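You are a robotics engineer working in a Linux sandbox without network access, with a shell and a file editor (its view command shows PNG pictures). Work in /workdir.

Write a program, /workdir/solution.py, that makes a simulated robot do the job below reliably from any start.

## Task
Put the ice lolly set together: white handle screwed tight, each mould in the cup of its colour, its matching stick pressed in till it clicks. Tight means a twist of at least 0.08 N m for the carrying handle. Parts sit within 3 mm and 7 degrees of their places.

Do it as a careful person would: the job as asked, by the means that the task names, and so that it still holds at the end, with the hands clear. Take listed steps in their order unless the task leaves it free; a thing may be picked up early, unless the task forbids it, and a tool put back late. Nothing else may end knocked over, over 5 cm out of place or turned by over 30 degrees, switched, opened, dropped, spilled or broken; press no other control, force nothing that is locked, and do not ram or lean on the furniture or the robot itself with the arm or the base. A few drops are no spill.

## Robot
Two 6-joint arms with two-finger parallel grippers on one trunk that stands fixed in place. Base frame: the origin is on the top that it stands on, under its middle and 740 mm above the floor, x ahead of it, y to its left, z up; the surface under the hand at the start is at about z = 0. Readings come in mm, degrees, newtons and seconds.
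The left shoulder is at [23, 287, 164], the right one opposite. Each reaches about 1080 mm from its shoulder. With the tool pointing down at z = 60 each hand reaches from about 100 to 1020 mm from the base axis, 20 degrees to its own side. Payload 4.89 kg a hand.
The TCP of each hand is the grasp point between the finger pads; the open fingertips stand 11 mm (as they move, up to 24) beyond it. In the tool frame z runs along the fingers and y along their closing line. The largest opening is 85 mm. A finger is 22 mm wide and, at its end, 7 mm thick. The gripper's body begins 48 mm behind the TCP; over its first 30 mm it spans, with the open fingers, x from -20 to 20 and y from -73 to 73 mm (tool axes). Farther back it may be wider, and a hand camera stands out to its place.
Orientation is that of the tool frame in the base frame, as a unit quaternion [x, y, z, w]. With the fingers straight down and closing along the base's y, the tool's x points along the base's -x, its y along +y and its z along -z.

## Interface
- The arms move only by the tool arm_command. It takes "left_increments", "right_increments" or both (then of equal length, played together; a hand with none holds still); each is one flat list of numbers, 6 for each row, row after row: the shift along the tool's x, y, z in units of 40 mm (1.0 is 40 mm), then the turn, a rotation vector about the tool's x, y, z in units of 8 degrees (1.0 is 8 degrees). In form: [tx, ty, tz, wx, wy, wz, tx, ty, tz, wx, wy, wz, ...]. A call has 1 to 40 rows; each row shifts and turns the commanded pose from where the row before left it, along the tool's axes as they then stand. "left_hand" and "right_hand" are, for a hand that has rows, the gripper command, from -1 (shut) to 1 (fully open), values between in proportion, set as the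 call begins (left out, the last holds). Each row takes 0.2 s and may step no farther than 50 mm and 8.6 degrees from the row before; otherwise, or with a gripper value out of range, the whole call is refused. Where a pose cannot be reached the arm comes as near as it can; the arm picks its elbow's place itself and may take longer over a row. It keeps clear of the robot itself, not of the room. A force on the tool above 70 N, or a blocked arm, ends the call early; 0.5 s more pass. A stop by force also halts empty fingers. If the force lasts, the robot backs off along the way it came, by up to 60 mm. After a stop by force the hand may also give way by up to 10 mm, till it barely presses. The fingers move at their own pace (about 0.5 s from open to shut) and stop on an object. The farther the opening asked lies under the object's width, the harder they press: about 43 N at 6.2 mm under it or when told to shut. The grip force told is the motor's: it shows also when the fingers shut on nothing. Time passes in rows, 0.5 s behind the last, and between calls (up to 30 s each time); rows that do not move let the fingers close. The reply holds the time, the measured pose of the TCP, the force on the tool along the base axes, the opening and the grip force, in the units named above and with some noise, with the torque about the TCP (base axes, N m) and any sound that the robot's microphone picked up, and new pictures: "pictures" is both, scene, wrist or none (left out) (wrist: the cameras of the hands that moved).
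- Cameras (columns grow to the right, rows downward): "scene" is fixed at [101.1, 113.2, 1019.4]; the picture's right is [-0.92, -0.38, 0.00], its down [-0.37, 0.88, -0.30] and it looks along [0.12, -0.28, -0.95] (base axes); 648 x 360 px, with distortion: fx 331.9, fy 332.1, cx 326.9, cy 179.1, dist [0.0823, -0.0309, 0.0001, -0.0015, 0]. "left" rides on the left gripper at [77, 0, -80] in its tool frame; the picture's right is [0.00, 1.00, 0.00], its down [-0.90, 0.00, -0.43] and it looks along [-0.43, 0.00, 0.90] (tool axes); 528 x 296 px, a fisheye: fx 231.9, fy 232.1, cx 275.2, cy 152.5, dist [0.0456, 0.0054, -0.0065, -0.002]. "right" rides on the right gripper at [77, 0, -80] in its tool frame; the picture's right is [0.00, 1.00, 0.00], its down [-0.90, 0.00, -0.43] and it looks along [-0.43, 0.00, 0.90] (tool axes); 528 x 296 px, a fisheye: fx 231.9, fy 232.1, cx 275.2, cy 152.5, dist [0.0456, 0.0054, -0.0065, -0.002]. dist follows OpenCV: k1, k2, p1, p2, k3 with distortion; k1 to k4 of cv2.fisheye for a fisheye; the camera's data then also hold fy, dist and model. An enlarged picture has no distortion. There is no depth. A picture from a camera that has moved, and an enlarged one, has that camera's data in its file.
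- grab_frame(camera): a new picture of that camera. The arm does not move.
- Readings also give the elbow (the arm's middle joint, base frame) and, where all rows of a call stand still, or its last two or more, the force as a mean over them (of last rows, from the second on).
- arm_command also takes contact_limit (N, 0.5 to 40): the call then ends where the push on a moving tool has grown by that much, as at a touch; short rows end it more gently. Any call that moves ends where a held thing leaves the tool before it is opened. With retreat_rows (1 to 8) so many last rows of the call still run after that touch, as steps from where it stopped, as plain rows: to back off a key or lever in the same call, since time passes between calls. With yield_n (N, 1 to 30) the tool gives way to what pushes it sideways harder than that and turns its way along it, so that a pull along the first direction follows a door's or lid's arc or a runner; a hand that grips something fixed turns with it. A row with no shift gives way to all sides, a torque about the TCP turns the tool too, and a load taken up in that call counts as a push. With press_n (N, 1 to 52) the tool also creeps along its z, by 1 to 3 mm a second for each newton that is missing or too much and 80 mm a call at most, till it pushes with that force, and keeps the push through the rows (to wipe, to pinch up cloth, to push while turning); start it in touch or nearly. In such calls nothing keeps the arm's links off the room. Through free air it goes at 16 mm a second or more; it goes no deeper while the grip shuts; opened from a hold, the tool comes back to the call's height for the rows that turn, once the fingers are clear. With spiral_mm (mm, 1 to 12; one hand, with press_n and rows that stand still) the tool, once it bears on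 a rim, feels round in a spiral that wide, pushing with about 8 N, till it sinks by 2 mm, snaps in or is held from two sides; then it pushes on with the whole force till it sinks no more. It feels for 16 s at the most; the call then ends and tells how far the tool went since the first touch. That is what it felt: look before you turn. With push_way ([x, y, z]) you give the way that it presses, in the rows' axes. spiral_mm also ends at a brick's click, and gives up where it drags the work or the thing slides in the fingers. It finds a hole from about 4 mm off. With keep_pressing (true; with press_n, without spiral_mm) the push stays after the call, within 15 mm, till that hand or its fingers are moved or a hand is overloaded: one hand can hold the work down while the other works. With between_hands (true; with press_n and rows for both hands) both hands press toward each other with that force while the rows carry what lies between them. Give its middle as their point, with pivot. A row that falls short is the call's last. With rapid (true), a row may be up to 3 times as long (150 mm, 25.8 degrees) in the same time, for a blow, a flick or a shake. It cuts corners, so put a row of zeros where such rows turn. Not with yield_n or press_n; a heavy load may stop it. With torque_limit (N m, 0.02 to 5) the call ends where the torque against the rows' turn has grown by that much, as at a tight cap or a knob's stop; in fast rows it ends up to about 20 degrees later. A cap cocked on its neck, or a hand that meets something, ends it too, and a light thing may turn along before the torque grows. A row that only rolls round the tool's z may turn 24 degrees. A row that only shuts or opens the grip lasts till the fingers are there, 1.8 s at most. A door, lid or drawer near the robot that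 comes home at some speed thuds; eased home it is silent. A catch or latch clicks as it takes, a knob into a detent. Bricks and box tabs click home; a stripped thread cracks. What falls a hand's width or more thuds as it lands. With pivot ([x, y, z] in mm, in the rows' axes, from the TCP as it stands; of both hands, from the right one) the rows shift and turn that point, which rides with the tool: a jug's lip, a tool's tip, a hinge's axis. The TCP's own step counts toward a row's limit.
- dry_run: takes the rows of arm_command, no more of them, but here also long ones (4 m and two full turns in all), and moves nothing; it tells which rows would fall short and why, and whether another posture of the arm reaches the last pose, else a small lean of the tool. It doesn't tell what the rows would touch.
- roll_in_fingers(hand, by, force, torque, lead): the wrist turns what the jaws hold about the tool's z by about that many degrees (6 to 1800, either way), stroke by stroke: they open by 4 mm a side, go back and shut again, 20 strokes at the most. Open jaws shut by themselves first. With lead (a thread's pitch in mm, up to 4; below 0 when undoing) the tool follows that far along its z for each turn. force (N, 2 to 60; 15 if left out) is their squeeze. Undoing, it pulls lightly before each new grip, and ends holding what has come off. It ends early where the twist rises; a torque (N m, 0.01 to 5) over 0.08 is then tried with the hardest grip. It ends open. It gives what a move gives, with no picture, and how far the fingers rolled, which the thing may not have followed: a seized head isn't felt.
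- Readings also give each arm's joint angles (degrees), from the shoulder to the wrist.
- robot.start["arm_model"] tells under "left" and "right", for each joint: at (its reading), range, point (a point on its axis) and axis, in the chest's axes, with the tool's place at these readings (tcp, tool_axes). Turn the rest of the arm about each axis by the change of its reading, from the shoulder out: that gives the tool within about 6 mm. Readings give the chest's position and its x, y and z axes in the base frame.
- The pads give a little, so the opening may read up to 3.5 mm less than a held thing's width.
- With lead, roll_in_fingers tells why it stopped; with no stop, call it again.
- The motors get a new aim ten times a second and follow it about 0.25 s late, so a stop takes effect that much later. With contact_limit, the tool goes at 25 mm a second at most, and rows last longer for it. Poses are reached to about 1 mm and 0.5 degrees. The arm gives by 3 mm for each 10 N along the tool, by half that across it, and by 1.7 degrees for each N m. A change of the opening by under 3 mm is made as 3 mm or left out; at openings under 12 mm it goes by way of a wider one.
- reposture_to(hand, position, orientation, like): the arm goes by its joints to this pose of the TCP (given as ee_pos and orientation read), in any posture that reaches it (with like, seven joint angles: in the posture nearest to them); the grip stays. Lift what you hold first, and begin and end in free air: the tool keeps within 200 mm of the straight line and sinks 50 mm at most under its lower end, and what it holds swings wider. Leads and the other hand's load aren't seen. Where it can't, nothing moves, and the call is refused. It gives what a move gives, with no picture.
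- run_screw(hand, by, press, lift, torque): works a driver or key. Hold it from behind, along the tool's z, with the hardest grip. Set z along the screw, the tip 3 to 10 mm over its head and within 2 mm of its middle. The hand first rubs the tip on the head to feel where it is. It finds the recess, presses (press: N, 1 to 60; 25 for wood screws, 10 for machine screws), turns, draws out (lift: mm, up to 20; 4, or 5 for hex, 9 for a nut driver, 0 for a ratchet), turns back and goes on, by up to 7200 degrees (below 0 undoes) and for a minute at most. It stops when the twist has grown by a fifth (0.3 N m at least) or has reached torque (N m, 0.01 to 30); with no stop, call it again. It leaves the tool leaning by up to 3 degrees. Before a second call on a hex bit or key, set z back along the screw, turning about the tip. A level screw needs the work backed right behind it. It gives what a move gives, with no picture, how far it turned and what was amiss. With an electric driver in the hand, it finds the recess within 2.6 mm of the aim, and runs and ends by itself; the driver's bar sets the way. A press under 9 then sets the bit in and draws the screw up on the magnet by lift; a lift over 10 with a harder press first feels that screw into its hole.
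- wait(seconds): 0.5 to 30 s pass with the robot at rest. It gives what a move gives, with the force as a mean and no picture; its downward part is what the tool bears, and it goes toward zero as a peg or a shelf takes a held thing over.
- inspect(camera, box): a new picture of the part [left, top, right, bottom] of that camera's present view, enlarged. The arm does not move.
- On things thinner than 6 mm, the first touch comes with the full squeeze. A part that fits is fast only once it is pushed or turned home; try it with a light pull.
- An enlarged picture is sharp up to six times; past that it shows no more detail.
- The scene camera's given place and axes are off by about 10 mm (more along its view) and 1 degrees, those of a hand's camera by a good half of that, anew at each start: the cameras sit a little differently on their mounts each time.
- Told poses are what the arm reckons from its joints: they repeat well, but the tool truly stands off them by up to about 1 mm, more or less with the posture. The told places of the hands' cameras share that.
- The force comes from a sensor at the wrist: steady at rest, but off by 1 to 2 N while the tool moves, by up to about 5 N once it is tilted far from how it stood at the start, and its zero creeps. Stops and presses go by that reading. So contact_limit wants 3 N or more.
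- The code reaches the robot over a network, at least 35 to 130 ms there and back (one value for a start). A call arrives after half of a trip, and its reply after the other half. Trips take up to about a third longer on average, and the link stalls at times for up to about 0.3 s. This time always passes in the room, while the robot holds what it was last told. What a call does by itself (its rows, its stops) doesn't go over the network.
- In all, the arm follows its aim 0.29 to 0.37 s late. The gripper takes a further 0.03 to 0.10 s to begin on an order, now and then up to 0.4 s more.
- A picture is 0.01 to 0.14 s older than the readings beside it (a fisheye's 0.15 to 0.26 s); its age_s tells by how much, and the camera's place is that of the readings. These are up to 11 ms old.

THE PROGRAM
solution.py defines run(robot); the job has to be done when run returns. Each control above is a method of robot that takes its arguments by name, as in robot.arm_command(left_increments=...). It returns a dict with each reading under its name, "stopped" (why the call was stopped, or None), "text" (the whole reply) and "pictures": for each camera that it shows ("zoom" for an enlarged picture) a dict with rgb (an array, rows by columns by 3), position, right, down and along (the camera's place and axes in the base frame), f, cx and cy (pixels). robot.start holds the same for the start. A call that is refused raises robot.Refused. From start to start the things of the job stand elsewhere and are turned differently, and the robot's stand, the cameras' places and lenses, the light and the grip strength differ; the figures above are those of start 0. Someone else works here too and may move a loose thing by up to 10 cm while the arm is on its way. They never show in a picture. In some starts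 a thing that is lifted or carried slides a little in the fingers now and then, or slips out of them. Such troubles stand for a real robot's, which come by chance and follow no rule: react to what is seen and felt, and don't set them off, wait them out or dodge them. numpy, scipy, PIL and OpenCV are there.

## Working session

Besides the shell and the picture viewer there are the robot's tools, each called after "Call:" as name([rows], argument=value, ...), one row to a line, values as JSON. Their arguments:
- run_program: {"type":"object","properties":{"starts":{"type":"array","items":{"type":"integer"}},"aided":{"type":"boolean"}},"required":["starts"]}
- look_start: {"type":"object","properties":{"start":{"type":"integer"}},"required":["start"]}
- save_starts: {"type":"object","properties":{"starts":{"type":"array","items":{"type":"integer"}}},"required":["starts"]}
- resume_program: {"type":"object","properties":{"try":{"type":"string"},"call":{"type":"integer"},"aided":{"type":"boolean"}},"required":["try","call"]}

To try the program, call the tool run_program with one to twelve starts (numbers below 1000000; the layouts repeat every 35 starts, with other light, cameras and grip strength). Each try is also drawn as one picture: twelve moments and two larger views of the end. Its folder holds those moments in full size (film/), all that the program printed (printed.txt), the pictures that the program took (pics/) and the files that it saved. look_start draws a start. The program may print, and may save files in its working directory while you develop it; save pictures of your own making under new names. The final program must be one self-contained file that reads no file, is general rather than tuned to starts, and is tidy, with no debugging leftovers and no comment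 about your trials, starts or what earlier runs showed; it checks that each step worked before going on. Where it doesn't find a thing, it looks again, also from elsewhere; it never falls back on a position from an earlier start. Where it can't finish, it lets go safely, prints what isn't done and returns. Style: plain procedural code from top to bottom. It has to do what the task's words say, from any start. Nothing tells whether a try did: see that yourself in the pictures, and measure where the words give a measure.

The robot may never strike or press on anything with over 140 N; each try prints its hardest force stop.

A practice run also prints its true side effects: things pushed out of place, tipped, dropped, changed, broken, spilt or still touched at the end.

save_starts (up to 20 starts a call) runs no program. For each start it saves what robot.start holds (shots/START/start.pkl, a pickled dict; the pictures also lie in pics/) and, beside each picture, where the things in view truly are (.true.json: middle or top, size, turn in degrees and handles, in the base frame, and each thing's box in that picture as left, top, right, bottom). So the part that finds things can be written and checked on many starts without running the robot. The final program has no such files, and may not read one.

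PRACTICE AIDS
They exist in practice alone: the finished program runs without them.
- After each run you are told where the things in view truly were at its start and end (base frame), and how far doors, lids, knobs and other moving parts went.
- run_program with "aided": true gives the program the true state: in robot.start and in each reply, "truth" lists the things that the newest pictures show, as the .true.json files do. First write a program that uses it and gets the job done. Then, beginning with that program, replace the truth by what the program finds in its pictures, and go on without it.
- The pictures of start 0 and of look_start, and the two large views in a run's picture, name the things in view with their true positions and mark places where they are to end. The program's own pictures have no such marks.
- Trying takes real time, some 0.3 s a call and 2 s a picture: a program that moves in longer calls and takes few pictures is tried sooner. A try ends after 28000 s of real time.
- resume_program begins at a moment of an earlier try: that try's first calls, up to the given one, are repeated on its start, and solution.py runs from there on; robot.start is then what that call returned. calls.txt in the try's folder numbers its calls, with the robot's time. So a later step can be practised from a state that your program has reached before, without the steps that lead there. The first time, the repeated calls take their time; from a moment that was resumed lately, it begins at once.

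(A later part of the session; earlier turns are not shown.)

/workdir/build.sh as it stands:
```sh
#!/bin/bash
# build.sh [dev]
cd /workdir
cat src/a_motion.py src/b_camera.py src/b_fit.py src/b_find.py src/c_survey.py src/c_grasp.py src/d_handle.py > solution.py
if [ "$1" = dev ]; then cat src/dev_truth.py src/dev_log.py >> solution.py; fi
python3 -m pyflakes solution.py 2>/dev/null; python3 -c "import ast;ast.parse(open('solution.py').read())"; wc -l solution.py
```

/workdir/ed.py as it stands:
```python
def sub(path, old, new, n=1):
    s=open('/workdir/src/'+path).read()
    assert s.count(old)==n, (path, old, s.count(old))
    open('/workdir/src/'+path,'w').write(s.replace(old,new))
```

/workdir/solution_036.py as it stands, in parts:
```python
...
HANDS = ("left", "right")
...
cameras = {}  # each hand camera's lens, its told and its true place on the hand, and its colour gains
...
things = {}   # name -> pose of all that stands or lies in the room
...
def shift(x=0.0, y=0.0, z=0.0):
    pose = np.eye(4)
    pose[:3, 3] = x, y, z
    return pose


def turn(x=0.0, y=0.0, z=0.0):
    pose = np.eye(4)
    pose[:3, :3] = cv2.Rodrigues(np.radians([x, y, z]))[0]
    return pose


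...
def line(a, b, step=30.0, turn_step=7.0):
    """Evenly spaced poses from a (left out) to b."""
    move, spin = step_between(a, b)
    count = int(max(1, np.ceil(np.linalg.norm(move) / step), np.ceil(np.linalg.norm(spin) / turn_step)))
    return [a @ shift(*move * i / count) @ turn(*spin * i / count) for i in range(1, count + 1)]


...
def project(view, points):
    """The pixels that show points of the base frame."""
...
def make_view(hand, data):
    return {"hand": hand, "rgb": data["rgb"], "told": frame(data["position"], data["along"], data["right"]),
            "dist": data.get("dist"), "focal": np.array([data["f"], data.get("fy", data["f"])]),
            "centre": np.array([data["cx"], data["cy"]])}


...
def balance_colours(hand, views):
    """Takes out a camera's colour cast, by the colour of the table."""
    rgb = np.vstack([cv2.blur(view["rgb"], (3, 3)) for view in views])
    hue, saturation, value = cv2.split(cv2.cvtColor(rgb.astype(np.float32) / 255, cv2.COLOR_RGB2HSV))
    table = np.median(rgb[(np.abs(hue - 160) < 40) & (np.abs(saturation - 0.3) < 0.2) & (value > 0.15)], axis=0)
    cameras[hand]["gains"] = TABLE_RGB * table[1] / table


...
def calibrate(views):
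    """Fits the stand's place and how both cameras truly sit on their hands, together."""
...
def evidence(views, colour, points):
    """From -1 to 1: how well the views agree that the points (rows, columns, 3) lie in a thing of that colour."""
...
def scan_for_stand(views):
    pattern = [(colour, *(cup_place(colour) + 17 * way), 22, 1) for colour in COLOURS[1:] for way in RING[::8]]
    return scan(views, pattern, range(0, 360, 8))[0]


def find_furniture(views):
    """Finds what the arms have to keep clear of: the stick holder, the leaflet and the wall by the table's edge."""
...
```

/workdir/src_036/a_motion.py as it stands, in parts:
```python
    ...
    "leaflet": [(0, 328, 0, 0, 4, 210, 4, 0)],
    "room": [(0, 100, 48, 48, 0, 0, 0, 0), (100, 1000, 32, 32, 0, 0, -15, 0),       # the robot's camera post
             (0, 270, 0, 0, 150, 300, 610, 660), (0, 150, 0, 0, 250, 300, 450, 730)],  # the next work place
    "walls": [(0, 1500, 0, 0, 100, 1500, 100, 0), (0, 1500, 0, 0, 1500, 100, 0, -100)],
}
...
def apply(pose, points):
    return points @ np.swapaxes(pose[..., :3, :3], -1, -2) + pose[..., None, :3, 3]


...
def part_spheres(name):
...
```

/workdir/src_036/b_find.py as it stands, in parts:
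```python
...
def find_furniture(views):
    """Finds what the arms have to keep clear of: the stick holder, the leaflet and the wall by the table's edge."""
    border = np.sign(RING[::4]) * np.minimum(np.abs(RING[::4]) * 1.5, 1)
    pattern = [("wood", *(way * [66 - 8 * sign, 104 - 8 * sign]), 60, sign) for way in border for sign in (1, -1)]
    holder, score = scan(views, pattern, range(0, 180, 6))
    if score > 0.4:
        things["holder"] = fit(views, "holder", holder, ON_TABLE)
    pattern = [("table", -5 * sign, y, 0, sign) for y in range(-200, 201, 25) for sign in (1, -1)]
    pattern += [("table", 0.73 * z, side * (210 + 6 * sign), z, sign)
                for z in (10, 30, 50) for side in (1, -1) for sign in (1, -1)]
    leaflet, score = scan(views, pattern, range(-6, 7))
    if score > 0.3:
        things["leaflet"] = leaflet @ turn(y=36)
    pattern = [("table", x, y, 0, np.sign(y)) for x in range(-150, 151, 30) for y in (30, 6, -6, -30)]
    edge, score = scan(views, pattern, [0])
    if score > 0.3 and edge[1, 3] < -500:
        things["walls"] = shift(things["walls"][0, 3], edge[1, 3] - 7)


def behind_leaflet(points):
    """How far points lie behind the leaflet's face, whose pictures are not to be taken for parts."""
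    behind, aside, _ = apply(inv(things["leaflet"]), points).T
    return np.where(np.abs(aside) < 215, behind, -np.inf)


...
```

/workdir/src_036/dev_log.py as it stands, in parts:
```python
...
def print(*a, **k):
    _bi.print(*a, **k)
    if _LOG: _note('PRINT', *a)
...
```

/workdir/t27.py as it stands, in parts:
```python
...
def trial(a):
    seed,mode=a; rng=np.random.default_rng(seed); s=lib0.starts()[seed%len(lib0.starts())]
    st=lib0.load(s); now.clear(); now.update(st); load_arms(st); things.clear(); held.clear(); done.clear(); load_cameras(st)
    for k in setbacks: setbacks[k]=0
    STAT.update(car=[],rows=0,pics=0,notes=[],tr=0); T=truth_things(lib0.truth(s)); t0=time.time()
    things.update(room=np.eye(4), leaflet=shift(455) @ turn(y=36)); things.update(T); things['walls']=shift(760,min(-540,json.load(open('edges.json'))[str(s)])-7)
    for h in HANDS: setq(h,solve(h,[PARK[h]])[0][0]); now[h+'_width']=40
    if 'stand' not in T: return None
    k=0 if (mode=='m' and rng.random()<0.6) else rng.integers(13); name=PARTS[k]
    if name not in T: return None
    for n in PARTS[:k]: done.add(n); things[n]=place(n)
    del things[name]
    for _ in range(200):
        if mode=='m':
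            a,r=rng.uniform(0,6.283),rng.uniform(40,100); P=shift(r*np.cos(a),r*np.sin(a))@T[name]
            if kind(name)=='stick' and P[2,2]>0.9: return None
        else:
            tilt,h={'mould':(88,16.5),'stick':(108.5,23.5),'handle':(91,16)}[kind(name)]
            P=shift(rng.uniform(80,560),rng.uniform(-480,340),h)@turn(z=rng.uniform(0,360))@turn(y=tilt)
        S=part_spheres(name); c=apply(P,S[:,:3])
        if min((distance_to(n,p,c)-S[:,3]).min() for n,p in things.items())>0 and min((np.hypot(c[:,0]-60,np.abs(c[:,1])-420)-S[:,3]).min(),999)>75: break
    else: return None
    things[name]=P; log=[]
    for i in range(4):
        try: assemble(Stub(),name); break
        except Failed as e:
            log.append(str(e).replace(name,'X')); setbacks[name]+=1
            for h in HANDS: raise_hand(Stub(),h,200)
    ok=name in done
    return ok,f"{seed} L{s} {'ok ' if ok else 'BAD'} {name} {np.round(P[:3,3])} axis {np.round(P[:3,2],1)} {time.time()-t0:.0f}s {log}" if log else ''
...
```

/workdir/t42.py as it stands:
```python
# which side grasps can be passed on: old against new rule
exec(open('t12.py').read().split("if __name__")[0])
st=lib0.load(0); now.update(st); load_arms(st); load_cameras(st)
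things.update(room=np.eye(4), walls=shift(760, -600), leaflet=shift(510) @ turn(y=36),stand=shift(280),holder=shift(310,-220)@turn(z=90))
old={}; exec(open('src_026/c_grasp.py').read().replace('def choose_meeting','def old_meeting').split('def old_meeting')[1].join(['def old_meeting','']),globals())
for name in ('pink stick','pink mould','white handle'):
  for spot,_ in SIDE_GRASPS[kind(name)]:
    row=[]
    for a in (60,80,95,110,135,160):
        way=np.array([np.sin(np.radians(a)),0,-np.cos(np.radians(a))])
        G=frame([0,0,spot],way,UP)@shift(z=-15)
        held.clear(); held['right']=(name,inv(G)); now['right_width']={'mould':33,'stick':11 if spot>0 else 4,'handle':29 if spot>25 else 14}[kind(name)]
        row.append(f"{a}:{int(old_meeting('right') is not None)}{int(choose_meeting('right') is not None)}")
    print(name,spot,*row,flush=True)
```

View /workdir/tmp_a.png

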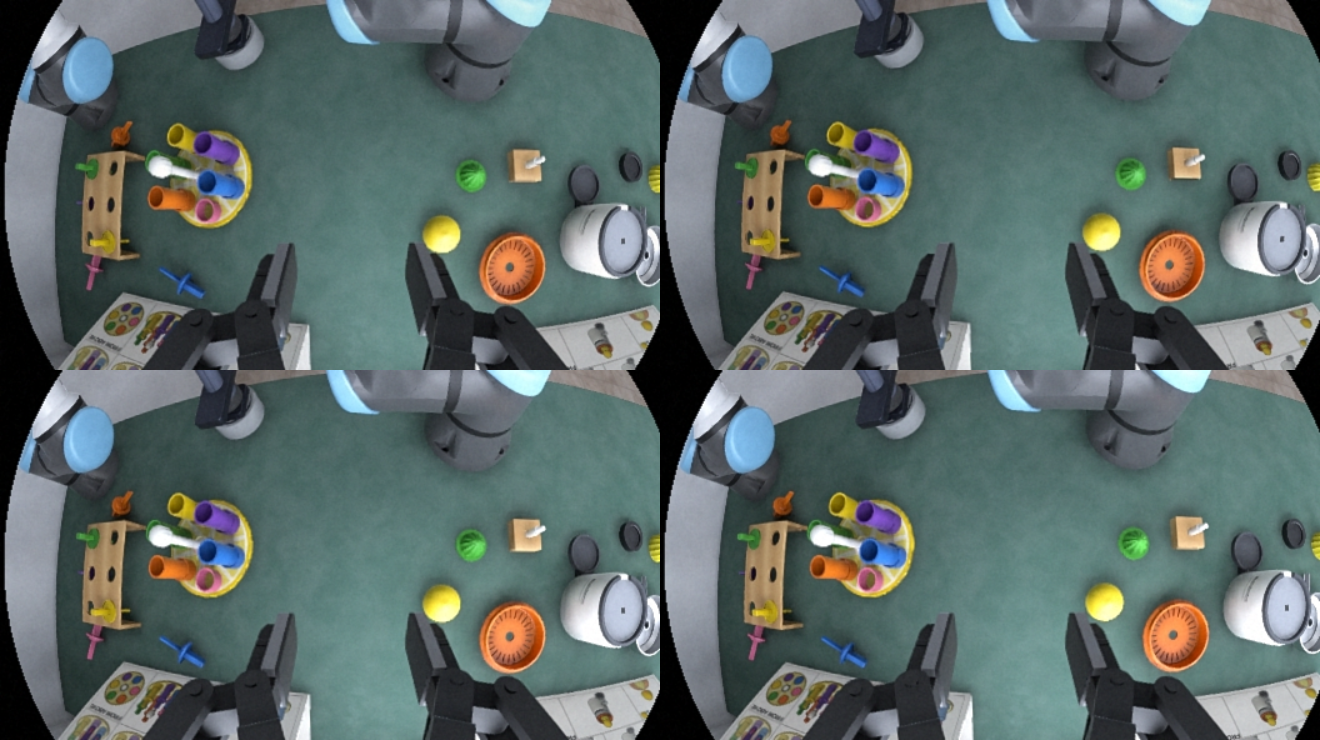

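```bash
cd /workdir && cat > t40.py <<'EOF'
import glob,json,cv2,numpy as np,sys
import solution_036 as S
def load(f):
    d=json.load(open(f[:-4]+'.json')); d['rgb']=cv2.imread(f); return S.make_view('left',d)
S.cameras['left']={'mount':np.eye(4)}
runs=sorted(glob.glob('runs/0[23][356]_start2*'),key=lambda r:int(r[-3:]))
seen={}
for r in runs: seen[int(r[-3:])%35]=r
tiles=[]
x,y=np.meshgrid(np.arange(800,300,-2.5),np.arange(620,120,-2.5),indexing='ij')
for L in sorted(seen):
    fs=sorted(glob.glob(seen[L]+'/pics/*_left.png'))
    v=load(fs[1])
    im=cv2.remap(v['rgb'],S.project(v,np.dstack([x,y,0*x])).astype(np.float32),None,cv2.INTER_LINEAR)
    for yy in (360,400,450,500): cv2.line(im,(int((620-yy)/2.5),100),(int((620-yy)/2.5),150),(0,0,255) if yy==360 else (0,255,255),1)
    cv2.line(im,(0,int((800-460)/2.5)),(110,int((800-460)/2.5)),(0,0,255),1)
    im=im[40:,:180]; cv2.putText(im,str(L),(3,14),0,0.5,(0,0,255),2); tiles.append(im)
while len(tiles)%7: tiles.append(tiles[0]*0)
cv2.imwrite('tmp_a.png',np.vstack([np.hstack(tiles[i:i+7]) for i in range(0,len(tiles),7)]))
EOF
python t40.py
```

```text
(no output)
```

View /workdir/tmp_a.png

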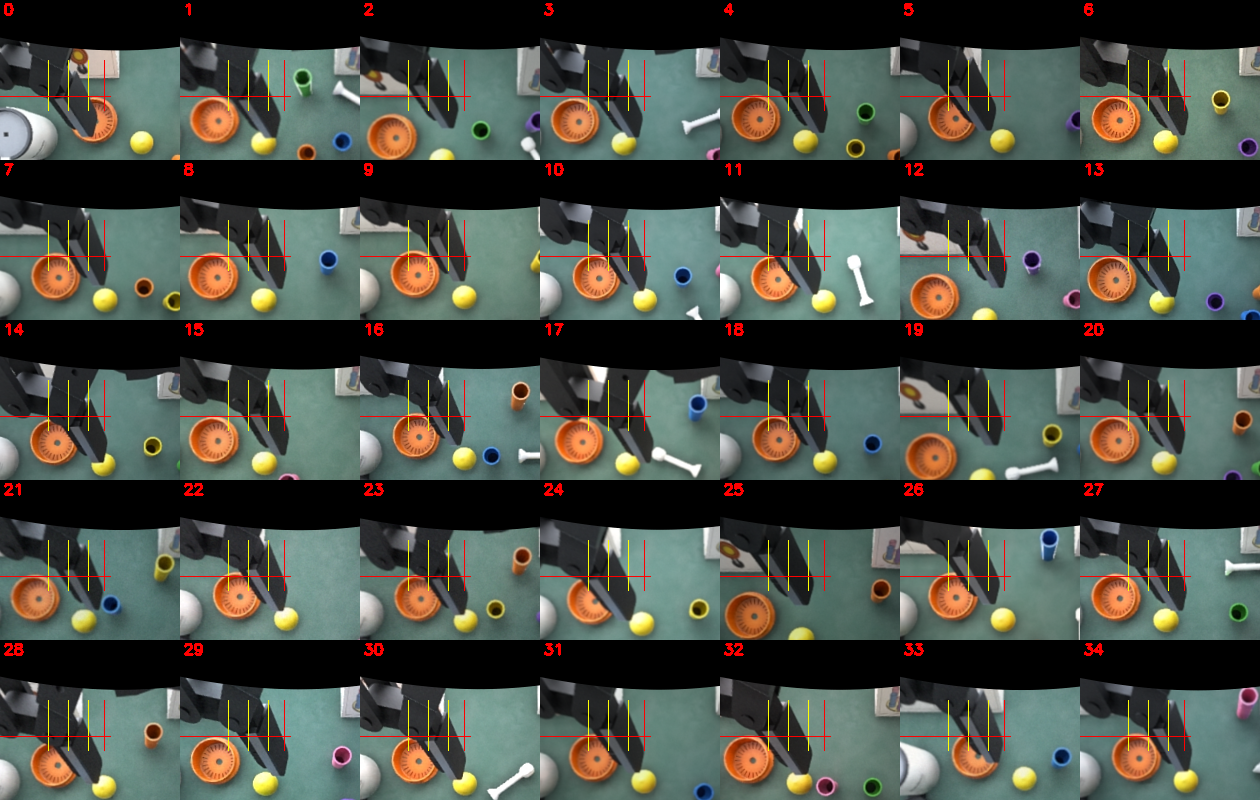

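```bash
cd /workdir && cat > t41.py <<'EOF'
# the survey pictures of the unaided runs -> profile of bare table beside the leaflet
import glob,json,cv2,numpy as np,sys,pickle
import solution_036 as S
from solution_036 import *
def load(f):
    d=json.load(open(f[:-4]+'.json')); d['rgb']=cv2.imread(f)[...,::-1].copy(); return make_view('left' if 'left' in f else 'right',d)
def survey_views(r):
    fs=sorted(glob.glob(r+'/pics/*.png'),key=lambda f:int(f.split('/')[-1].split('_')[0]))
    out=[]
    for f in fs[3:]:
        if 'zoom' in f: break
        out.append(load(f))
    return out
def prepare(r):
    views=survey_views(r); things.clear()
    things.update(room=np.eye(4), walls=shift(760, -535), leaflet=shift(455) @ turn(y=36))
    for h in HANDS:
        cameras[h]={'mount':np.eye(4),'gains':np.ones(3)}; balance_colours(h,[v for v in views if v['hand']==h])
    things['stand']=scan_for_stand(views); calibrate(views); find_furniture(views)
    return views
def one(r):
    views=prepare(r)
    ys=np.arange(150,620,5)
    x0=things['leaflet'][0,3]
    prof=evidence(views,'table',np.array([[(x0+0.73*z+5,y,z) for y in ys] for z in (10,25,40,60)],float))
    x,y=np.meshgrid(np.arange(760,300,-2.5),np.arange(620,120,-2.5),indexing='ij')
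    m=evidence(views,'table',np.dstack([x,y,0*x]))
    return r,dict(things),{h:dict(cameras[h]) for h in HANDS},prof,m
if __name__=='__main__':
    from multiprocessing import Pool
    runs=sorted(glob.glob('runs/0[23][356]_start2[2-9]*'),key=lambda r:int(r[-3:]))
    runs=[r for r in runs if r.split('/')[1][:3] in ('025','026','033','036')]
    with Pool(2) as p: R=p.map(one,runs)
    pickle.dump(R,open('t41.pkl','wb'))
EOF
time python t41.py && python - <<'EOF'
import pickle,numpy as np,cv2
R=pickle.load(open('/workdir/t41.pkl','rb'))
tiles=[]
ys=np.arange(150,620,5)
for r,T,c,prof,m in R:
    im=cv2.cvtColor(np.uint8((m+1)*127),cv2.COLOR_GRAY2BGR)
    p=prof.mean(0); first=ys>T['leaflet'][1,3]+225
    yc=ys[first][np.argmax(np.cumsum(p[first]))]
    cv2.line(im,(int((620-yc)/2.5),20),(int((620-yc)/2.5),120),(0,0,255),1)
    im=im[:150,:180]; cv2.putText(im,f"{int(r[-3:])%35} {yc}",(3,14),0,0.5,(0,0,255),2); tiles.append(cv2.resize(im,(160,133)))
cv2.imwrite('/workdir/tmp_a.png',np.vstack([np.hstack(tiles[i:i+8]) for i in range(0,48,8)]))
EOF
```

```text
real	1m38.834s
user	3m14.265s
sys	0m1.053s
```

View /workdir/tmp_a.png

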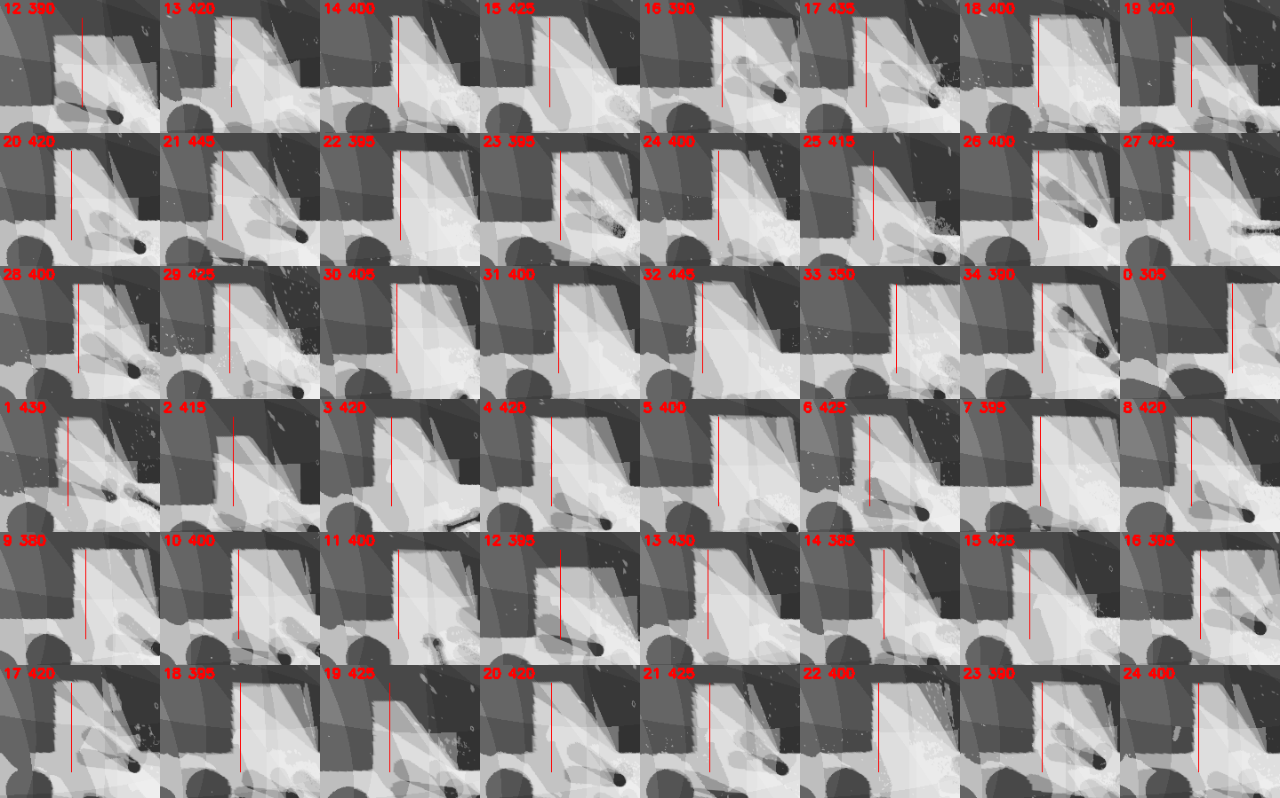

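```bash
cd /workdir && python - <<'EOF'
from ed import sub
sub('a_motion.py', '''    "room": [(0, 100, 48, 48, 0, 0, 0, 0), (100, 1000, 32, 32, 0, 0, -15, 0),       # the robot's camera post
             (0, 270, 0, 0, 150, 300, 610, 660), (0, 150, 0, 0, 250, 300, 450, 730)],  # the next work place
''', '''    "post": [(0, 100, 48, 48, 0, 0, 0, 0), (100, 1000, 32, 32, 0, 0, -15, 0)],   # of the robot's head camera
    "neighbour": [(0, 270, 0, 0, 150, 300, 610, 300), (0, 150, 0, 0, 250, 300, 450, 320)],   # the next work place
''')
sub('d_handle.py', '''    things.update(room=np.eye(4), walls=shift(760, -535), leaflet=shift(455) @ turn(y=36))
''', '''    things.update(post=np.eye(4), neighbour=shift(y=360), walls=shift(760, -535), leaflet=shift(455) @ turn(y=36))
''')
sub('b_find.py', '''    """Finds what the arms have to keep clear of: the stick holder, the leaflet and the wall by the table's edge."""
''', '''    """Finds what the arms have to keep clear of: the stick holder, the leaflet, the wall by the table's edge, and the
    next work place, which begins where the bare table beside the leaflet ends."""
''')
sub('b_find.py', '''        things["walls"] = shift(things["walls"][0, 3], edge[1, 3] - 7)
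''', '''        things["walls"] = shift(things["walls"][0, 3], edge[1, 3] - 7)
    beside = np.dstack(np.mgrid[20:111:10, 220:620:4, 0:1][..., 0]) + things["leaflet"][:3, 3]
    bare = np.cumsum(evidence(views, "table", beside).mean(axis=0))
    if bare.max() > 5:
        things["neighbour"] = shift(y=beside[0, bare.argmax(), 1] - 10)
''')
EOF
grep -n '"room"\|room=' src/*.py t12.py; ./build.sh; cp solution.py solution_dev.py; cp solution_036.py solution.py
sed -e 's/solution_036/solution_dev/g' -e 's/room=np.eye(4)/post=np.eye(4), neighbour=shift(y=360)/' t41.py > t42.py && python t42.py && python - <<'EOF'
import pickle,numpy as np,cv2,json
R=pickle.load(open('/workdir/t41.pkl','rb'))
tiles=[];N={}
for r,T,c,prof,m in R:
    im=cv2.cvtColor(np.uint8((m+1)*127),cv2.COLOR_GRAY2BGR)
    yc=T['neighbour'][1,3]; N[int(r[-3:])%35]=round(yc)
    cv2.line(im,(int((620-yc)/2.5),20),(int((620-yc)/2.5),120),(0,0,255),1)
    im=im[:150,:180]; cv2.putText(im,f"{int(r[-3:])%35} {yc:.0f}",(3,14),0,0.5,(0,0,255),2); tiles.append(cv2.resize(im,(160,133)))
cv2.imwrite('/workdir/tmp_a.png',np.vstack([np.hstack(tiles[i:i+8]) for i in range(0,48,8)]))
json.dump(N,open('/workdir/neigh.json','w')); print(N)
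EOF
cat t12.py
```

```text
src/b_find.py:77:    volume *= np.all([distance_to(name, things[name], grid) > 4 for name in ("stand", "room")], axis=0)
src/exp4.py:8:    things.update(room=np.eye(4), walls=shift(760, -535), leaflet=shift(455) @ turn(y=36))
src/exp5.py:20:    things.update(room=np.eye(4), walls=shift(760, -535), leaflet=shift(455) @ turn(y=36))
t12.py:81:    things.update(room=np.eye(4), walls=shift(760, -535), leaflet=shift(455) @ turn(y=36))
1546 solution.py
{12: 454, 13: 457, 14: 405, 15: 461, 16: 406, 17: 457, 18: 406, 19: 459, 20: 459, 21: 461, 22: 406, 23: 402, 24: 403, 25: 460, 26: 406, 27: 457, 28: 401, 29: 457, 30: 407, 31: 403, 32: 454, 33: 355, 34: 402, 0: 306, 1: 450, 2: 453, 3: 456, 4: 458, 5: 405, 6: 461, 7: 403, 8: 453, 9: 402, 10: 407, 11: 406}
# offline planning test: stub robot, true poses
exec(open('dv.py').read())
import json, lib0, sys, traceback
cv2.setNumThreads(1)
class Stub:
    class Refused(Exception): pass
def setq(hand,q):
    P=tool_at(hand,q); now[hand+'_ee_pos']=P[:3,3].tolist(); now[hand+'_orientation']=Rotation.from_matrix(P[:3,:3]).as_quat().tolist()
    now[hand+'_joint angles']=np.insert(q,2,0).tolist()
STAT={}
def follow(robot,hand,poses,rest=1,**o):
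    now['stopped']=None; now['text']=''
    STAT['rows']+=len(poses)+rest+3
    for P in poses:
        q,g=solve(hand,[P],joints(hand))
        if not g[0]: STAT['notes'].append(f'unreach {hand} {np.round(P[:3,3])} {np.round(q[0])} {[f.name for f in traceback.extract_stack()[-4:-1]]}')
        setq(hand,q[0])
        if 'contact_limit' in o and hand in held and height_over_seat(hand)<(6 if kind(held[hand][0])=='handle' else 0) and held_by_top(held[hand][1]): now['stopped']='touch'; clicked.add(held[hand][0]); break
    if hand+'_hand' in o: now[hand+'_width']=(o[hand+'_hand']+1)*42.5
    return now['stopped']
_grip=grip
def set_opening(robot,hand,w):
    STAT['rows']+=6
    now[hand+'_width']=w if w else STAT['w']; now[hand+'_grip_force']=0 if w else 40
    return now[hand+'_width']
def grip(robot,hand,name,pose):
    ih=inv(tool_pose(hand))@pose; spot=np.dot([0,0,10]-ih[:3,3],ih[:3,2])
    STAT['w']={'mould':35,'stick':18 if spot>0 else 4,'handle':29 if spot>25 else 14}[kind(name)]
    return _grip(robot,hand,name,pose)
def close_view(*a): STAT['pics']+=1; return None
def wide_view(*a): STAT['pics']+=1; return None
def fit(views,name,pose,*a,**k): return pose
def support(*a): return 1
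def screw_tight(*a): return True
def why(hand,q,width,load):
    c,r,link=robot_spheres(hand,q[None],width,load); c=c[0]; f=link>=2; o={}
    g=(c[:,2]-r)*np.where((link==7)|(r<7),6,1); g[~f]=999; o['table']=(g.min(),link[g.argmin()])
    for n,p in things.items():
        g=distance_to(n,p,c)-r; g[~f]=999; o[n]=(g.min(),link[g.argmin()])
    o['self']=(gap_between(c[link>=5],r[link>=5],c[link<=2],r[link<=2]),0); o['self3']=(gap_between(c[link>=6],r[link>=6],c[link==3],r[link==3]),0)
    t,tr,_=robot_spheres(OTHER[hand],joints(OTHER[hand])[None],now[OTHER[hand]+'_width'],held.get(OTHER[hand])); o['other']=(gap_between(c[f],r[f],t[0],tr),0)
    return [(k,round(float(v[0]),1),int(v[1])) for k,v in sorted(o.items(),key=lambda kv:kv[1][0])[:2]]
_plan=plan_route
def plan_route(hand,goal):
    t=time.time(); r=_plan(hand,goal); STAT['tr']=STAT.get('tr',0)+time.time()-t
    if len(r):
        q=np.vstack([between(hand,a,b,15.) for a,b in zip(r,r[1:])]); w,l=now[hand+'_width'],held.get(hand); c=gaps_to_all(hand,q,w,l).min(axis=1)
        if l: P=(tool_at(hand,q)@l[1])[:,:3,3]; STAT['car'].append([*P.max(0),len(q)*15])
        if c.min()<min(5,c[0]-1,c[-1]-1): STAT['notes'].append(f'   narrow {hand} {c.min():.0f} ends {c[0]:.0f} {c[-1]:.0f} {why(hand,q[c.argmin()],w,l)} n {len(r)}')
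    else:
        a=joints(hand); w,l=now[hand+'_width'],held.get(hand)
        STAT['notes'].append(f"  route {hand} {np.round(a)} {np.round(tool_at(hand,a)[:3,3])} {why(hand,a,w,l)} -> {np.round(goal)} {np.round(tool_at(hand,goal)[:3,3])} {why(hand,goal,w,l)}")
        q=between(hand,a,goal,15.); c=clearance(hand,q,w,l); STAT['notes'].append(f"     direct {np.round(c).astype(int).tolist()} {why(hand,q[c.argmin()],w,l)}")
    return r
_choose=choose_grasp
def in_reach(*a): return True
def choose_grasp(robot,name):
    try: r=_choose(robot,name)
    except Failed:
        pose=things[name]; axis=pose[:3,2]
        for hand in HANDS:
          for lean in (0,28):
           for heading in ((0,) if lean==0 else (0,90,180,270)):
            ap=(turn(z=heading+np.degrees(np.arctan2(axis[1],axis[0])))@turn(y=lean))[:3,:3]@-UP
            for flip in (0,180):
                spot,op=SIDE_GRASPS[kind(name)][0]
                G=frame(pose[:3,3]+spot*axis,ap,axis+1e-3*pose[:3,0])@shift(z=-15)@turn(z=flip)
                q,g=solve(hand,[G])
                if np.abs(tool_at(hand,q[0])-G).max()<1: STAT['notes'].append(f"     {hand} lean {lean} {heading} flip {flip} {g[0]} {np.round(q[0])} {why(hand,q[0],op,None)}")
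        raise
    G=things[name]@r[1]
    q=solve(r[0],[G])[0][0]; w=why(r[0],q,r[2],None); sg=gaps_to_all(r[0],q[None],r[2])[0,-3]+14
    if sg<24 or angle(G[:3,2],-UP)>35 or r[2] not in (24,30,32,44,48): STAT['notes'].append(f'   tight {name} {np.round(things[name][:3,3])} {r[0]} lean {angle(G[:3,2],-UP):.0f} spot {(r[1]@shift(z=15))[2,3]:.0f} open {r[2]} self {sg:.0f} {w}')
    if VERB: STAT['notes'].append(f"   {name} {np.round(things[name][:3,3])} {r[0]} lean {angle(G[:3,2],-UP):.0f} spot {(r[1]@shift(z=15))[2,3]:.0f} gap {rate(r[0],[[G]],r[2],ignore=[name])[0]:.0f}")
    return r
VERB=os.environ.get('VERB')
def one(s):
    st=lib0.load(s); now.clear(); now.update(st); load_arms(st); things.clear(); held.clear(); done.clear(); load_cameras(st)
    STAT.update(car=[],rows=0,pics=0,notes=[],tr=0)
    T=truth_things(lib0.truth(s)); t0=time.time()
    things.update(room=np.eye(4), walls=shift(760, -535), leaflet=shift(455) @ turn(y=36))
    R=Stub()
    for hand in HANDS: slide(R, hand, shift(z=max(0, 350 - tool_pose(hand)[2, 3])) @ tool_pose(hand), step=45)
    n=[len(tour(R,h,SURVEY[h])) for h in HANDS]
    things.update(T); things['walls']=shift(760,min(-540,json.load(open('edges.json'))[str(s)])-7)
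    miss=[p for p in PARTS+['stand','holder','leaflet'] if p not in T]
    for name in PARTS:
        if name not in T: done.add(name); things[name]=place(name); continue
        try: assemble(R,name)
        except Failed as e:
            STAT['notes'].append(f'FAIL {name} {np.round(T[name][:3,3])} {e} {[f.name for f in traceback.extract_tb(e.__traceback__)]}'); held.clear(); done.add(name); things[name]=place(name)
            for h in HANDS: setq(h,solve(h,[PARK[h]])[0][0])
    return f"{s} views {n} missing {miss} sim {STAT['rows']*0.2:.0f} pics {STAT['pics']} cpu {time.time()-t0:.0f} route {STAT['tr']:.0f} carry mean {np.round(np.mean(STAT['car'],0))} max {np.round(np.max(STAT['car'],0))}"+''.join('\n    '+x for x in STAT['notes'])
if __name__=='__main__':
    from multiprocessing import Pool
    with Pool(2) as p:
        for r in p.imap(one,[int(a) for a in sys.argv[1:]] or lib0.starts()): print(r,flush=True)
```

View /workdir/tmp_a.png

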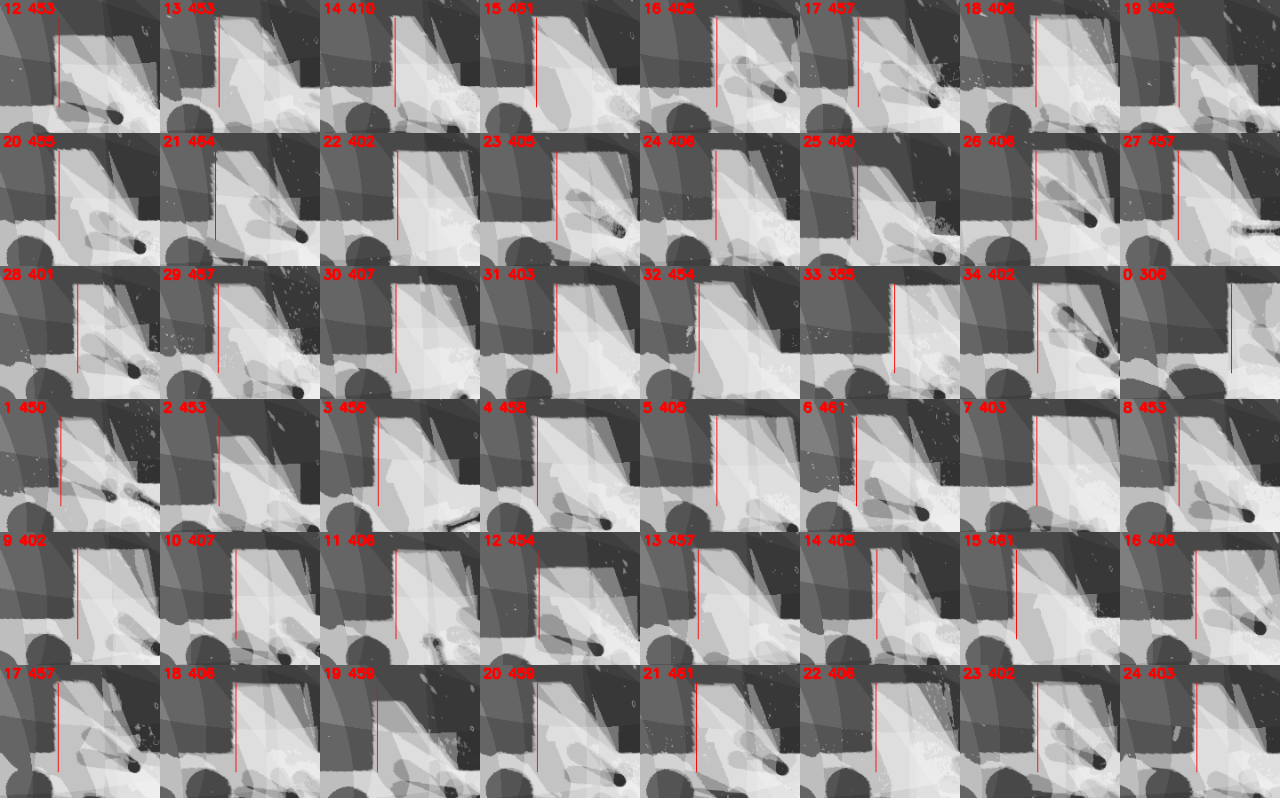

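```bash
cd /workdir && python - <<'EOF'
import pickle,numpy as np,cv2,json,glob
import t42
from solution_dev import *
R={r[0]:r for r in pickle.load(open('t41.pkl','rb'))}
ims=[]
for r in ('runs/036_start261','runs/036_start264'):
    _,T,c,_,_=R[r]; cameras.update(c)
    vs=t42.survey_views(r)
    print(T['leaflet'][:3,3],T['walls'][:3,3])
    row=[]
    for v in (vs[4],vs[5]):
        im=cv2.resize(np.uint8(np.clip((v['rgb'][...,::-1]/255.)**0.8*255,0,255)),None,fx=1.25,fy=1.25)
        for x,col in ((670,(0,0,255)),(720,(0,255,0)),(760,(255,0,0))):
            for p in project(v,np.array([(x,T['walls'][1,3],z) for z in range(0,400,25)],float)): cv2.circle(im,tuple(int(a) for a in (p+.5)*1.25),1,col,-1)
        row.append(im)
    ims.append(np.hstack(row))
cv2.imwrite('tmp_a.png',np.vstack(ims))
EOF
```

```text
[504. -60.   0.] [ 760. -598.    0.]
[465.  21.   0.] [ 760. -544.    0.]
```

View /workdir/tmp_a.png

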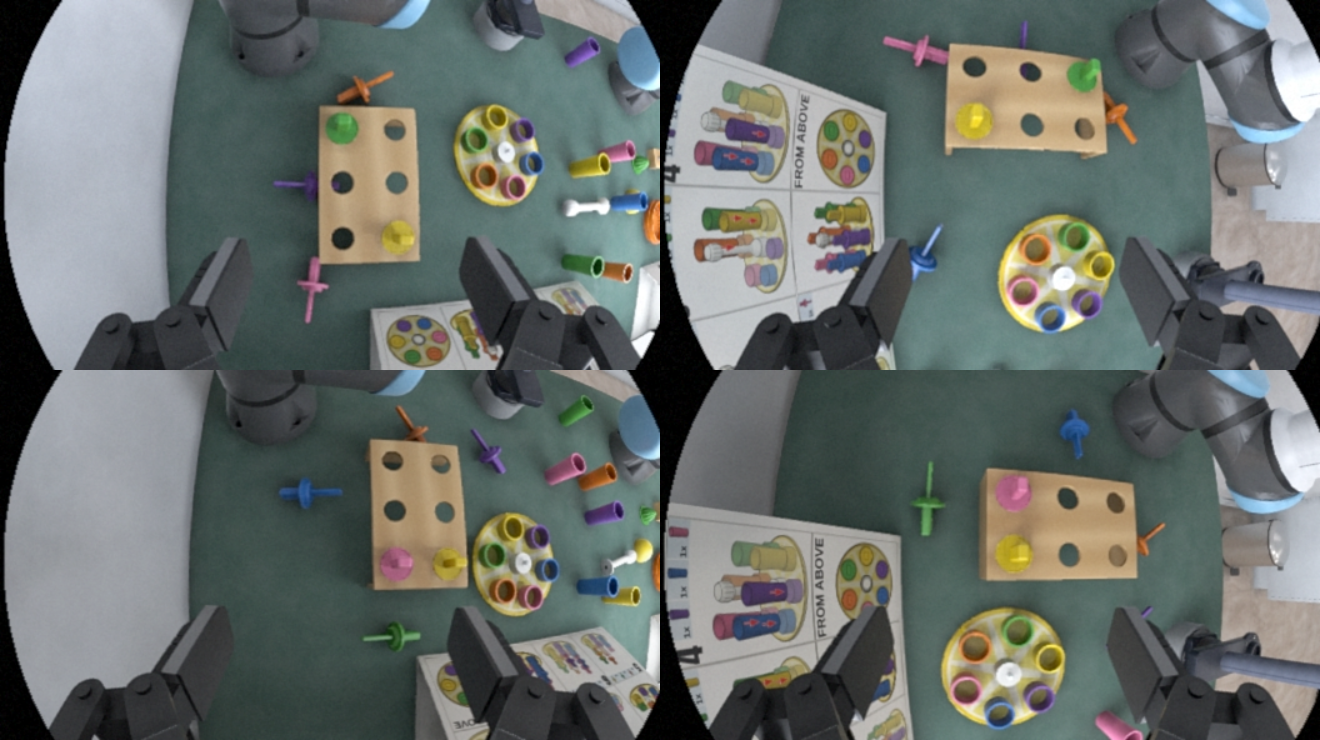

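```bash
cd /workdir && python - <<'EOF'
import pickle,numpy as np,cv2,json,glob
import t42
from solution_dev import *
R={r[0]:r for r in pickle.load(open('t41.pkl','rb'))}
ims=[]
for r in ('runs/036_start261','runs/036_start264'):
    _,T,c,_,_=R[r]; cameras.update(c)
    v=t42.load(r+'/pics/000_right.png'); print(v['told'][:3,3])
    im=cv2.resize(np.uint8(np.clip((v['rgb'][...,::-1]/255.)**0.8*255,0,255)),None,fx=1.25,fy=1.25)
    d=json.load(open(r+'/pics/000_scene.json')); sc=cv2.imread(r+'/pics/000_scene.png'); sc=cv2.resize(sc,(660,370))
    Rm=np.array([d['right'],d['down'],d['along']])
    for x,col in ((670,(0,0,255)),(720,(0,255,0)),(760,(255,0,0)),(860,(255,0,255))):
        P=np.array([(x,T['walls'][1,3],z) for z in range(-700,400,25)],float)
        for p in project(v,P): cv2.circle(im,tuple(int(a) for a in (p+.5)*1.25),1,col,-1)
        q=cv2.projectPoints((P-d['position'])@Rm.T,np.zeros(3),np.zeros(3),np.array([[d['f'],0,d['cx']],[0,d['fy'],d['cy']],[0,0,1]]),np.array(d['dist']))[0][:,0]
        for p in q: cv2.circle(sc,(int(p[0]*660/648),int(p[1]*370/360)),1,col,-1)
    ims.append(np.hstack([im,sc]))
cv2.imwrite('tmp_a.png',np.vstack(ims))
EOF
```

```text
[ 447.3 -200.7  427.9]
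[ 419.2 -261.8  430.1]
```

View /workdir/tmp_a.png

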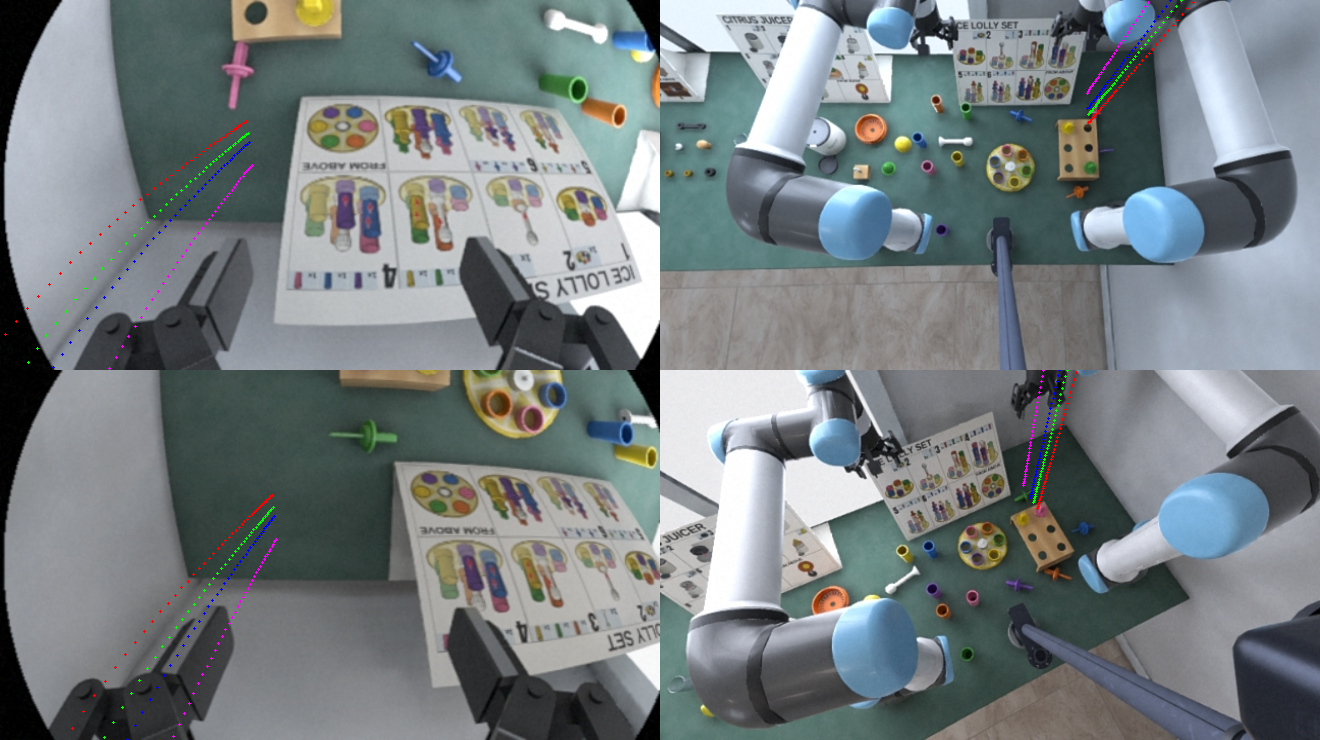

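```bash
cd /workdir && python - <<'EOF'
from ed import sub
sub('d_handle.py', 'walls=shift(760, -535)', 'walls=shift(670, -535)')
sub('b_find.py', '''    if score > 0.3 and edge[1, 3] < -500:
        things["walls"] = shift(things["walls"][0, 3], edge[1, 3] - 7)
''', '''    side = edge[1, 3] - 7 if score > 0.3 and edge[1, 3] < -500 else things["walls"][1, 3]
    things["walls"] = shift(things["leaflet"][0, 3] + 215, side)
''')
sub('b_find.py', '''    """Finds what the arms have to keep clear of: the stick holder, the leaflet, the wall by the table's edge, and the
    next work place, which begins where the bare table beside the leaflet ends."""
''', '''    """Finds what the arms have to keep clear of: the stick holder, the leaflet, the walls behind it and by the table's
    edge, and the next work place, which begins where the bare table beside the leaflet ends."""
''')
sub('b_find.py', 'for name in ("stand", "room")]', 'for name in ("stand", "post", "neighbour")]')
EOF
sed -n '/^def blobs/,/^def match/p' src/b_find.py; cat dv.py; cat t33.py | head -40
```

```text
def blobs(views, colour):
    """The middles of the part-sized patches of a colour that no known thing accounts for, the plainest first."""
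    grid = np.stack(np.meshgrid(np.arange(-91, 660, 7), np.arange(-640, 470, 7), np.arange(8, 170, 9)), axis=-1)
    volume = np.maximum(evidence(views, colour, grid.reshape(len(grid), -1, 3)), 0).reshape(grid.shape[:3])
    volume *= np.all([distance_to(name, things[name], grid) > 4 for name in ("stand", "post", "neighbour")], axis=0)
    volume = ndimage.gaussian_filter(volume ** 2, 1) - ndimage.gaussian_filter(volume ** 2, 4)
    peaks = (volume == ndimage.maximum_filter(volume, 5)) & (volume > 0.03)
    seeds = grid[peaks][np.argsort(-volume[peaks])]
    for name, pose in things.items():
        if name.startswith(colour):
            seeds = seeds[distance_to(name, pose, seeds) > 3]
    return seeds[behind_leaflet(seeds) < -8][:8]


def match(views, name, pose, offsets):
from data import *
import time
for f in ('a_motion','b_camera','b_fit','b_find','c_survey','c_grasp','d_handle','dev_truth'):
    if os.path.exists(f'/workdir/src/{f}.py'): exec(compile(open(f'/workdir/src/{f}.py').read(),f,'exec'))
def setup(d):
    st=load_start(d); now.clear(); now.update(st); load_arms(st); things.clear(); held.clear()
    vs=load_views(d)
    for v in vs:
        v.pop('robot',None)
    for v in vs[:2]:
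        cameras[v['hand']]={'lens':v,'on tool':inv(tool_pose(v['hand']))@v['told'],'mount':np.eye(4),'gains':np.ones(3)}
    for h in HANDS: balance_colours(h,[v for v in vs[2:10] if v['hand']==h])
    T={}
    for v in vs[2:10]: T.update(truth_things(v['truth']))
    return vs,T
def draw(v,items,scale=1,reach=1.0,base=None):
    im=cv2.resize(v['rgb'] if base is None else base,None,fx=scale,fy=scale,interpolation=cv2.INTER_CUBIC).copy()
    for n,P in items:
        f=edges(v,n,P,reach); px=(project(v,f[:,:3])+0.5)*scale-0.5
        for p,r in zip(px,f):
            c=(255,255,255) if abs(r[6])<0.8+0.8*r[7] else (255,0,0) if r[8] else (0,255,255)
            if abs(r[6])<0.8+0.8*r[7] and n.startswith('white'): c=(0,0,255)
            cv2.circle(im,(int(round(p[0])),int(round(p[1]))),1 if v['dist'] is None else 0,c,-1)
    return im
def labels(v):
    pal={'table':(20,60,50),'wood':(160,120,80),'white':(255,255,255),'yellow':(255,255,0),'green':(0,255,0),'orange':(255,100,0),'pink':(255,100,180),'blue':(0,80,255),'purple':(150,0,255)}
    im=np.zeros(v['rgb'].shape,np.uint8)
    for c,k in pal.items(): im[tint(v,c)>0]=k
    return im
# regression of search on the first survey of recorded runs
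exec(open('vw.py').read())
cv2.setNumThreads(1)
def one(run):
    vs=load_run(run); w=[v for v in vs if 'look_round' in v['who']][:8]
    sel=[use(v) for v in w]; T={}
    for v in sel: T.update(v['T'])
    use(next(v for v in vs if v['n']>28 and 'first_survey' not in v['who']))
    for n in PARTS: things.pop(n,None)
    held.clear(); done.clear(); out=[]; lo=1; t=time.time()
    for n in PARTS:
        P=search(sel,n,None,0.55)
        if P is None: out.append(n+' NONE'); continue
        things[n]=P; s=support(sel,n,P); lo=min(lo,s)
        e=np.linalg.norm(P[:3,3]-T[n][:3,3]) if n in T else -1
        if e>3 or s<0.66: out.append(f'{n} {s:.2f} err {e:.1f}')
    return f'{run[-3:]} low {lo:.2f} {time.time()-t:.0f}s {out}'
if __name__=='__main__':
    from multiprocessing import Pool
    runs=[os.path.basename(d) for p in sys.argv[1:] for d in sorted(glob.glob(f'runs/{p}*'))]
    with Pool(2) as p:
        for r in p.imap(one,runs): print(r,flush=True)
```

```bash
cd /workdir && python - <<'EOF'
s=open('t12.py').read()
s=s.replace("things.update(room=np.eye(4), walls=shift(760, -535), leaflet","things.update(post=np.eye(4), neighbour=shift(y=360), walls=shift(670, -535), leaflet")
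s=s.replace("things['walls']=shift(760,min(-540,json.load(open('edges.json'))[str(s)])-7)","things['walls']=shift(things['leaflet'][0,3]+215,min(-540,json.load(open('edges.json'))[str(s)])-7); things['neighbour']=shift(y=json.load(open('neigh.json'))[str(s%35)])")
open('t12.py','w').write(s)
s=open('t27.py').read()
s=s.replace("things.update(room=np.eye(4), leaflet","things.update(post=np.eye(4), leaflet")
s=s.replace("things['walls']=shift(760,min(-540,json.load(open('edges.json'))[str(s)])-7)","things['walls']=shift(things['leaflet'][0,3]+215,min(-540,json.load(open('edges.json'))[str(s)])-7); things['neighbour']=shift(y=json.load(open('neigh.json'))[str(s%35)])")
s=s.replace("P=shift(rng.uniform(80,560),rng.uniform(-480,340),h)","P=shift(*((rng.uniform(80,560),rng.uniform(-480,340)) if mode=='d' else (rng.uniform(480,690),rng.choice([rng.uniform(-520,-200),rng.uniform(200,440)]))),h)")
s=s.replace("S=part_spheres(name); c=apply(P,S[:,:3])","S=part_spheres(name); c=apply(P,S[:,:3])\n        if (behind_leaflet(c)>0).any(): continue")
open('t27.py','w').write(s)
EOF
python t12.py > t12_new.txt 2>&1; grep -c views t12_new.txt; grep -E "FAIL|unreach|route (left|right)|narrow|Error" t12_new.txt | cut -c1-200 | head -20; grep views t12_new.txt | grep -v "\[4, 4\]" | cut -c1-100
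```

```text
35
    unreach right [453. 169. 134.] [ 26.  36. 103. 140.  20. -88.] ['hand_over', 'back_off', 'slide']
```

```bash
cd /workdir && timeout 560 python t27.py b 0 70 2>&1 | cut -c1-170 | tail -45
```

```text
14 L15 ok  yellow mould [556. 406.  16.] axis [-0.6 -0.8  0. ] 6s ['the X has to be taken anew']
34 L39 ok  white handle [ 663. -442.   16.] axis [-1.   0.1 -0. ] 6s ['the X has to be taken anew']
37 L2 BAD green mould [619. 369.  16.] axis [-0.4  0.9  0. ] 3s ['no way to take hold of the X', 'no way to take hold of the X', 'no way to take hold of the X', 'no way t
54 L20 ok  pink mould [ 589. -495.   16.] axis [0.9 0.5 0. ] 14s ['the X has to be taken anew', 'the X has to be taken anew', 'the X has to be taken anew']
59 L25 BAD pink stick [653. 291.  24.] axis [ 0.4  0.9 -0.3] 5s ['no way to take hold of the X', 'no way to take hold of the X', 'no way to take hold of the X', 'no way t
63 L29 BAD blue mould [688. 321.  16.] axis [0.3 1.  0. ] 3s ['no way to take hold of the X', 'no way to take hold of the X', 'no way to take hold of the X', 'no way to t
65 68
```

Call:
save_starts(starts=[261])

```text
shots/261: start.pkl, pics/000_scene.true.json, pics/000_right.true.json, pics/000_left.true.json
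```

```bash
cd /workdir && mv shots/261 shots_extra/261; grep -n wait runs/036_start261/calls.txt | head -4; grep -n "room" src/dev_*.py; python mkresume2.py 261 400 "pink mould,blue mould,purple mould,yellow stick,green stick,orange stick,pink stick,blue stick,purple stick"
```

```text
179:179 340.9 s wait
211:211 410.9 s wait
253:253 492.3 s wait
306:306 597.0 s wait
1657 solution.py
```

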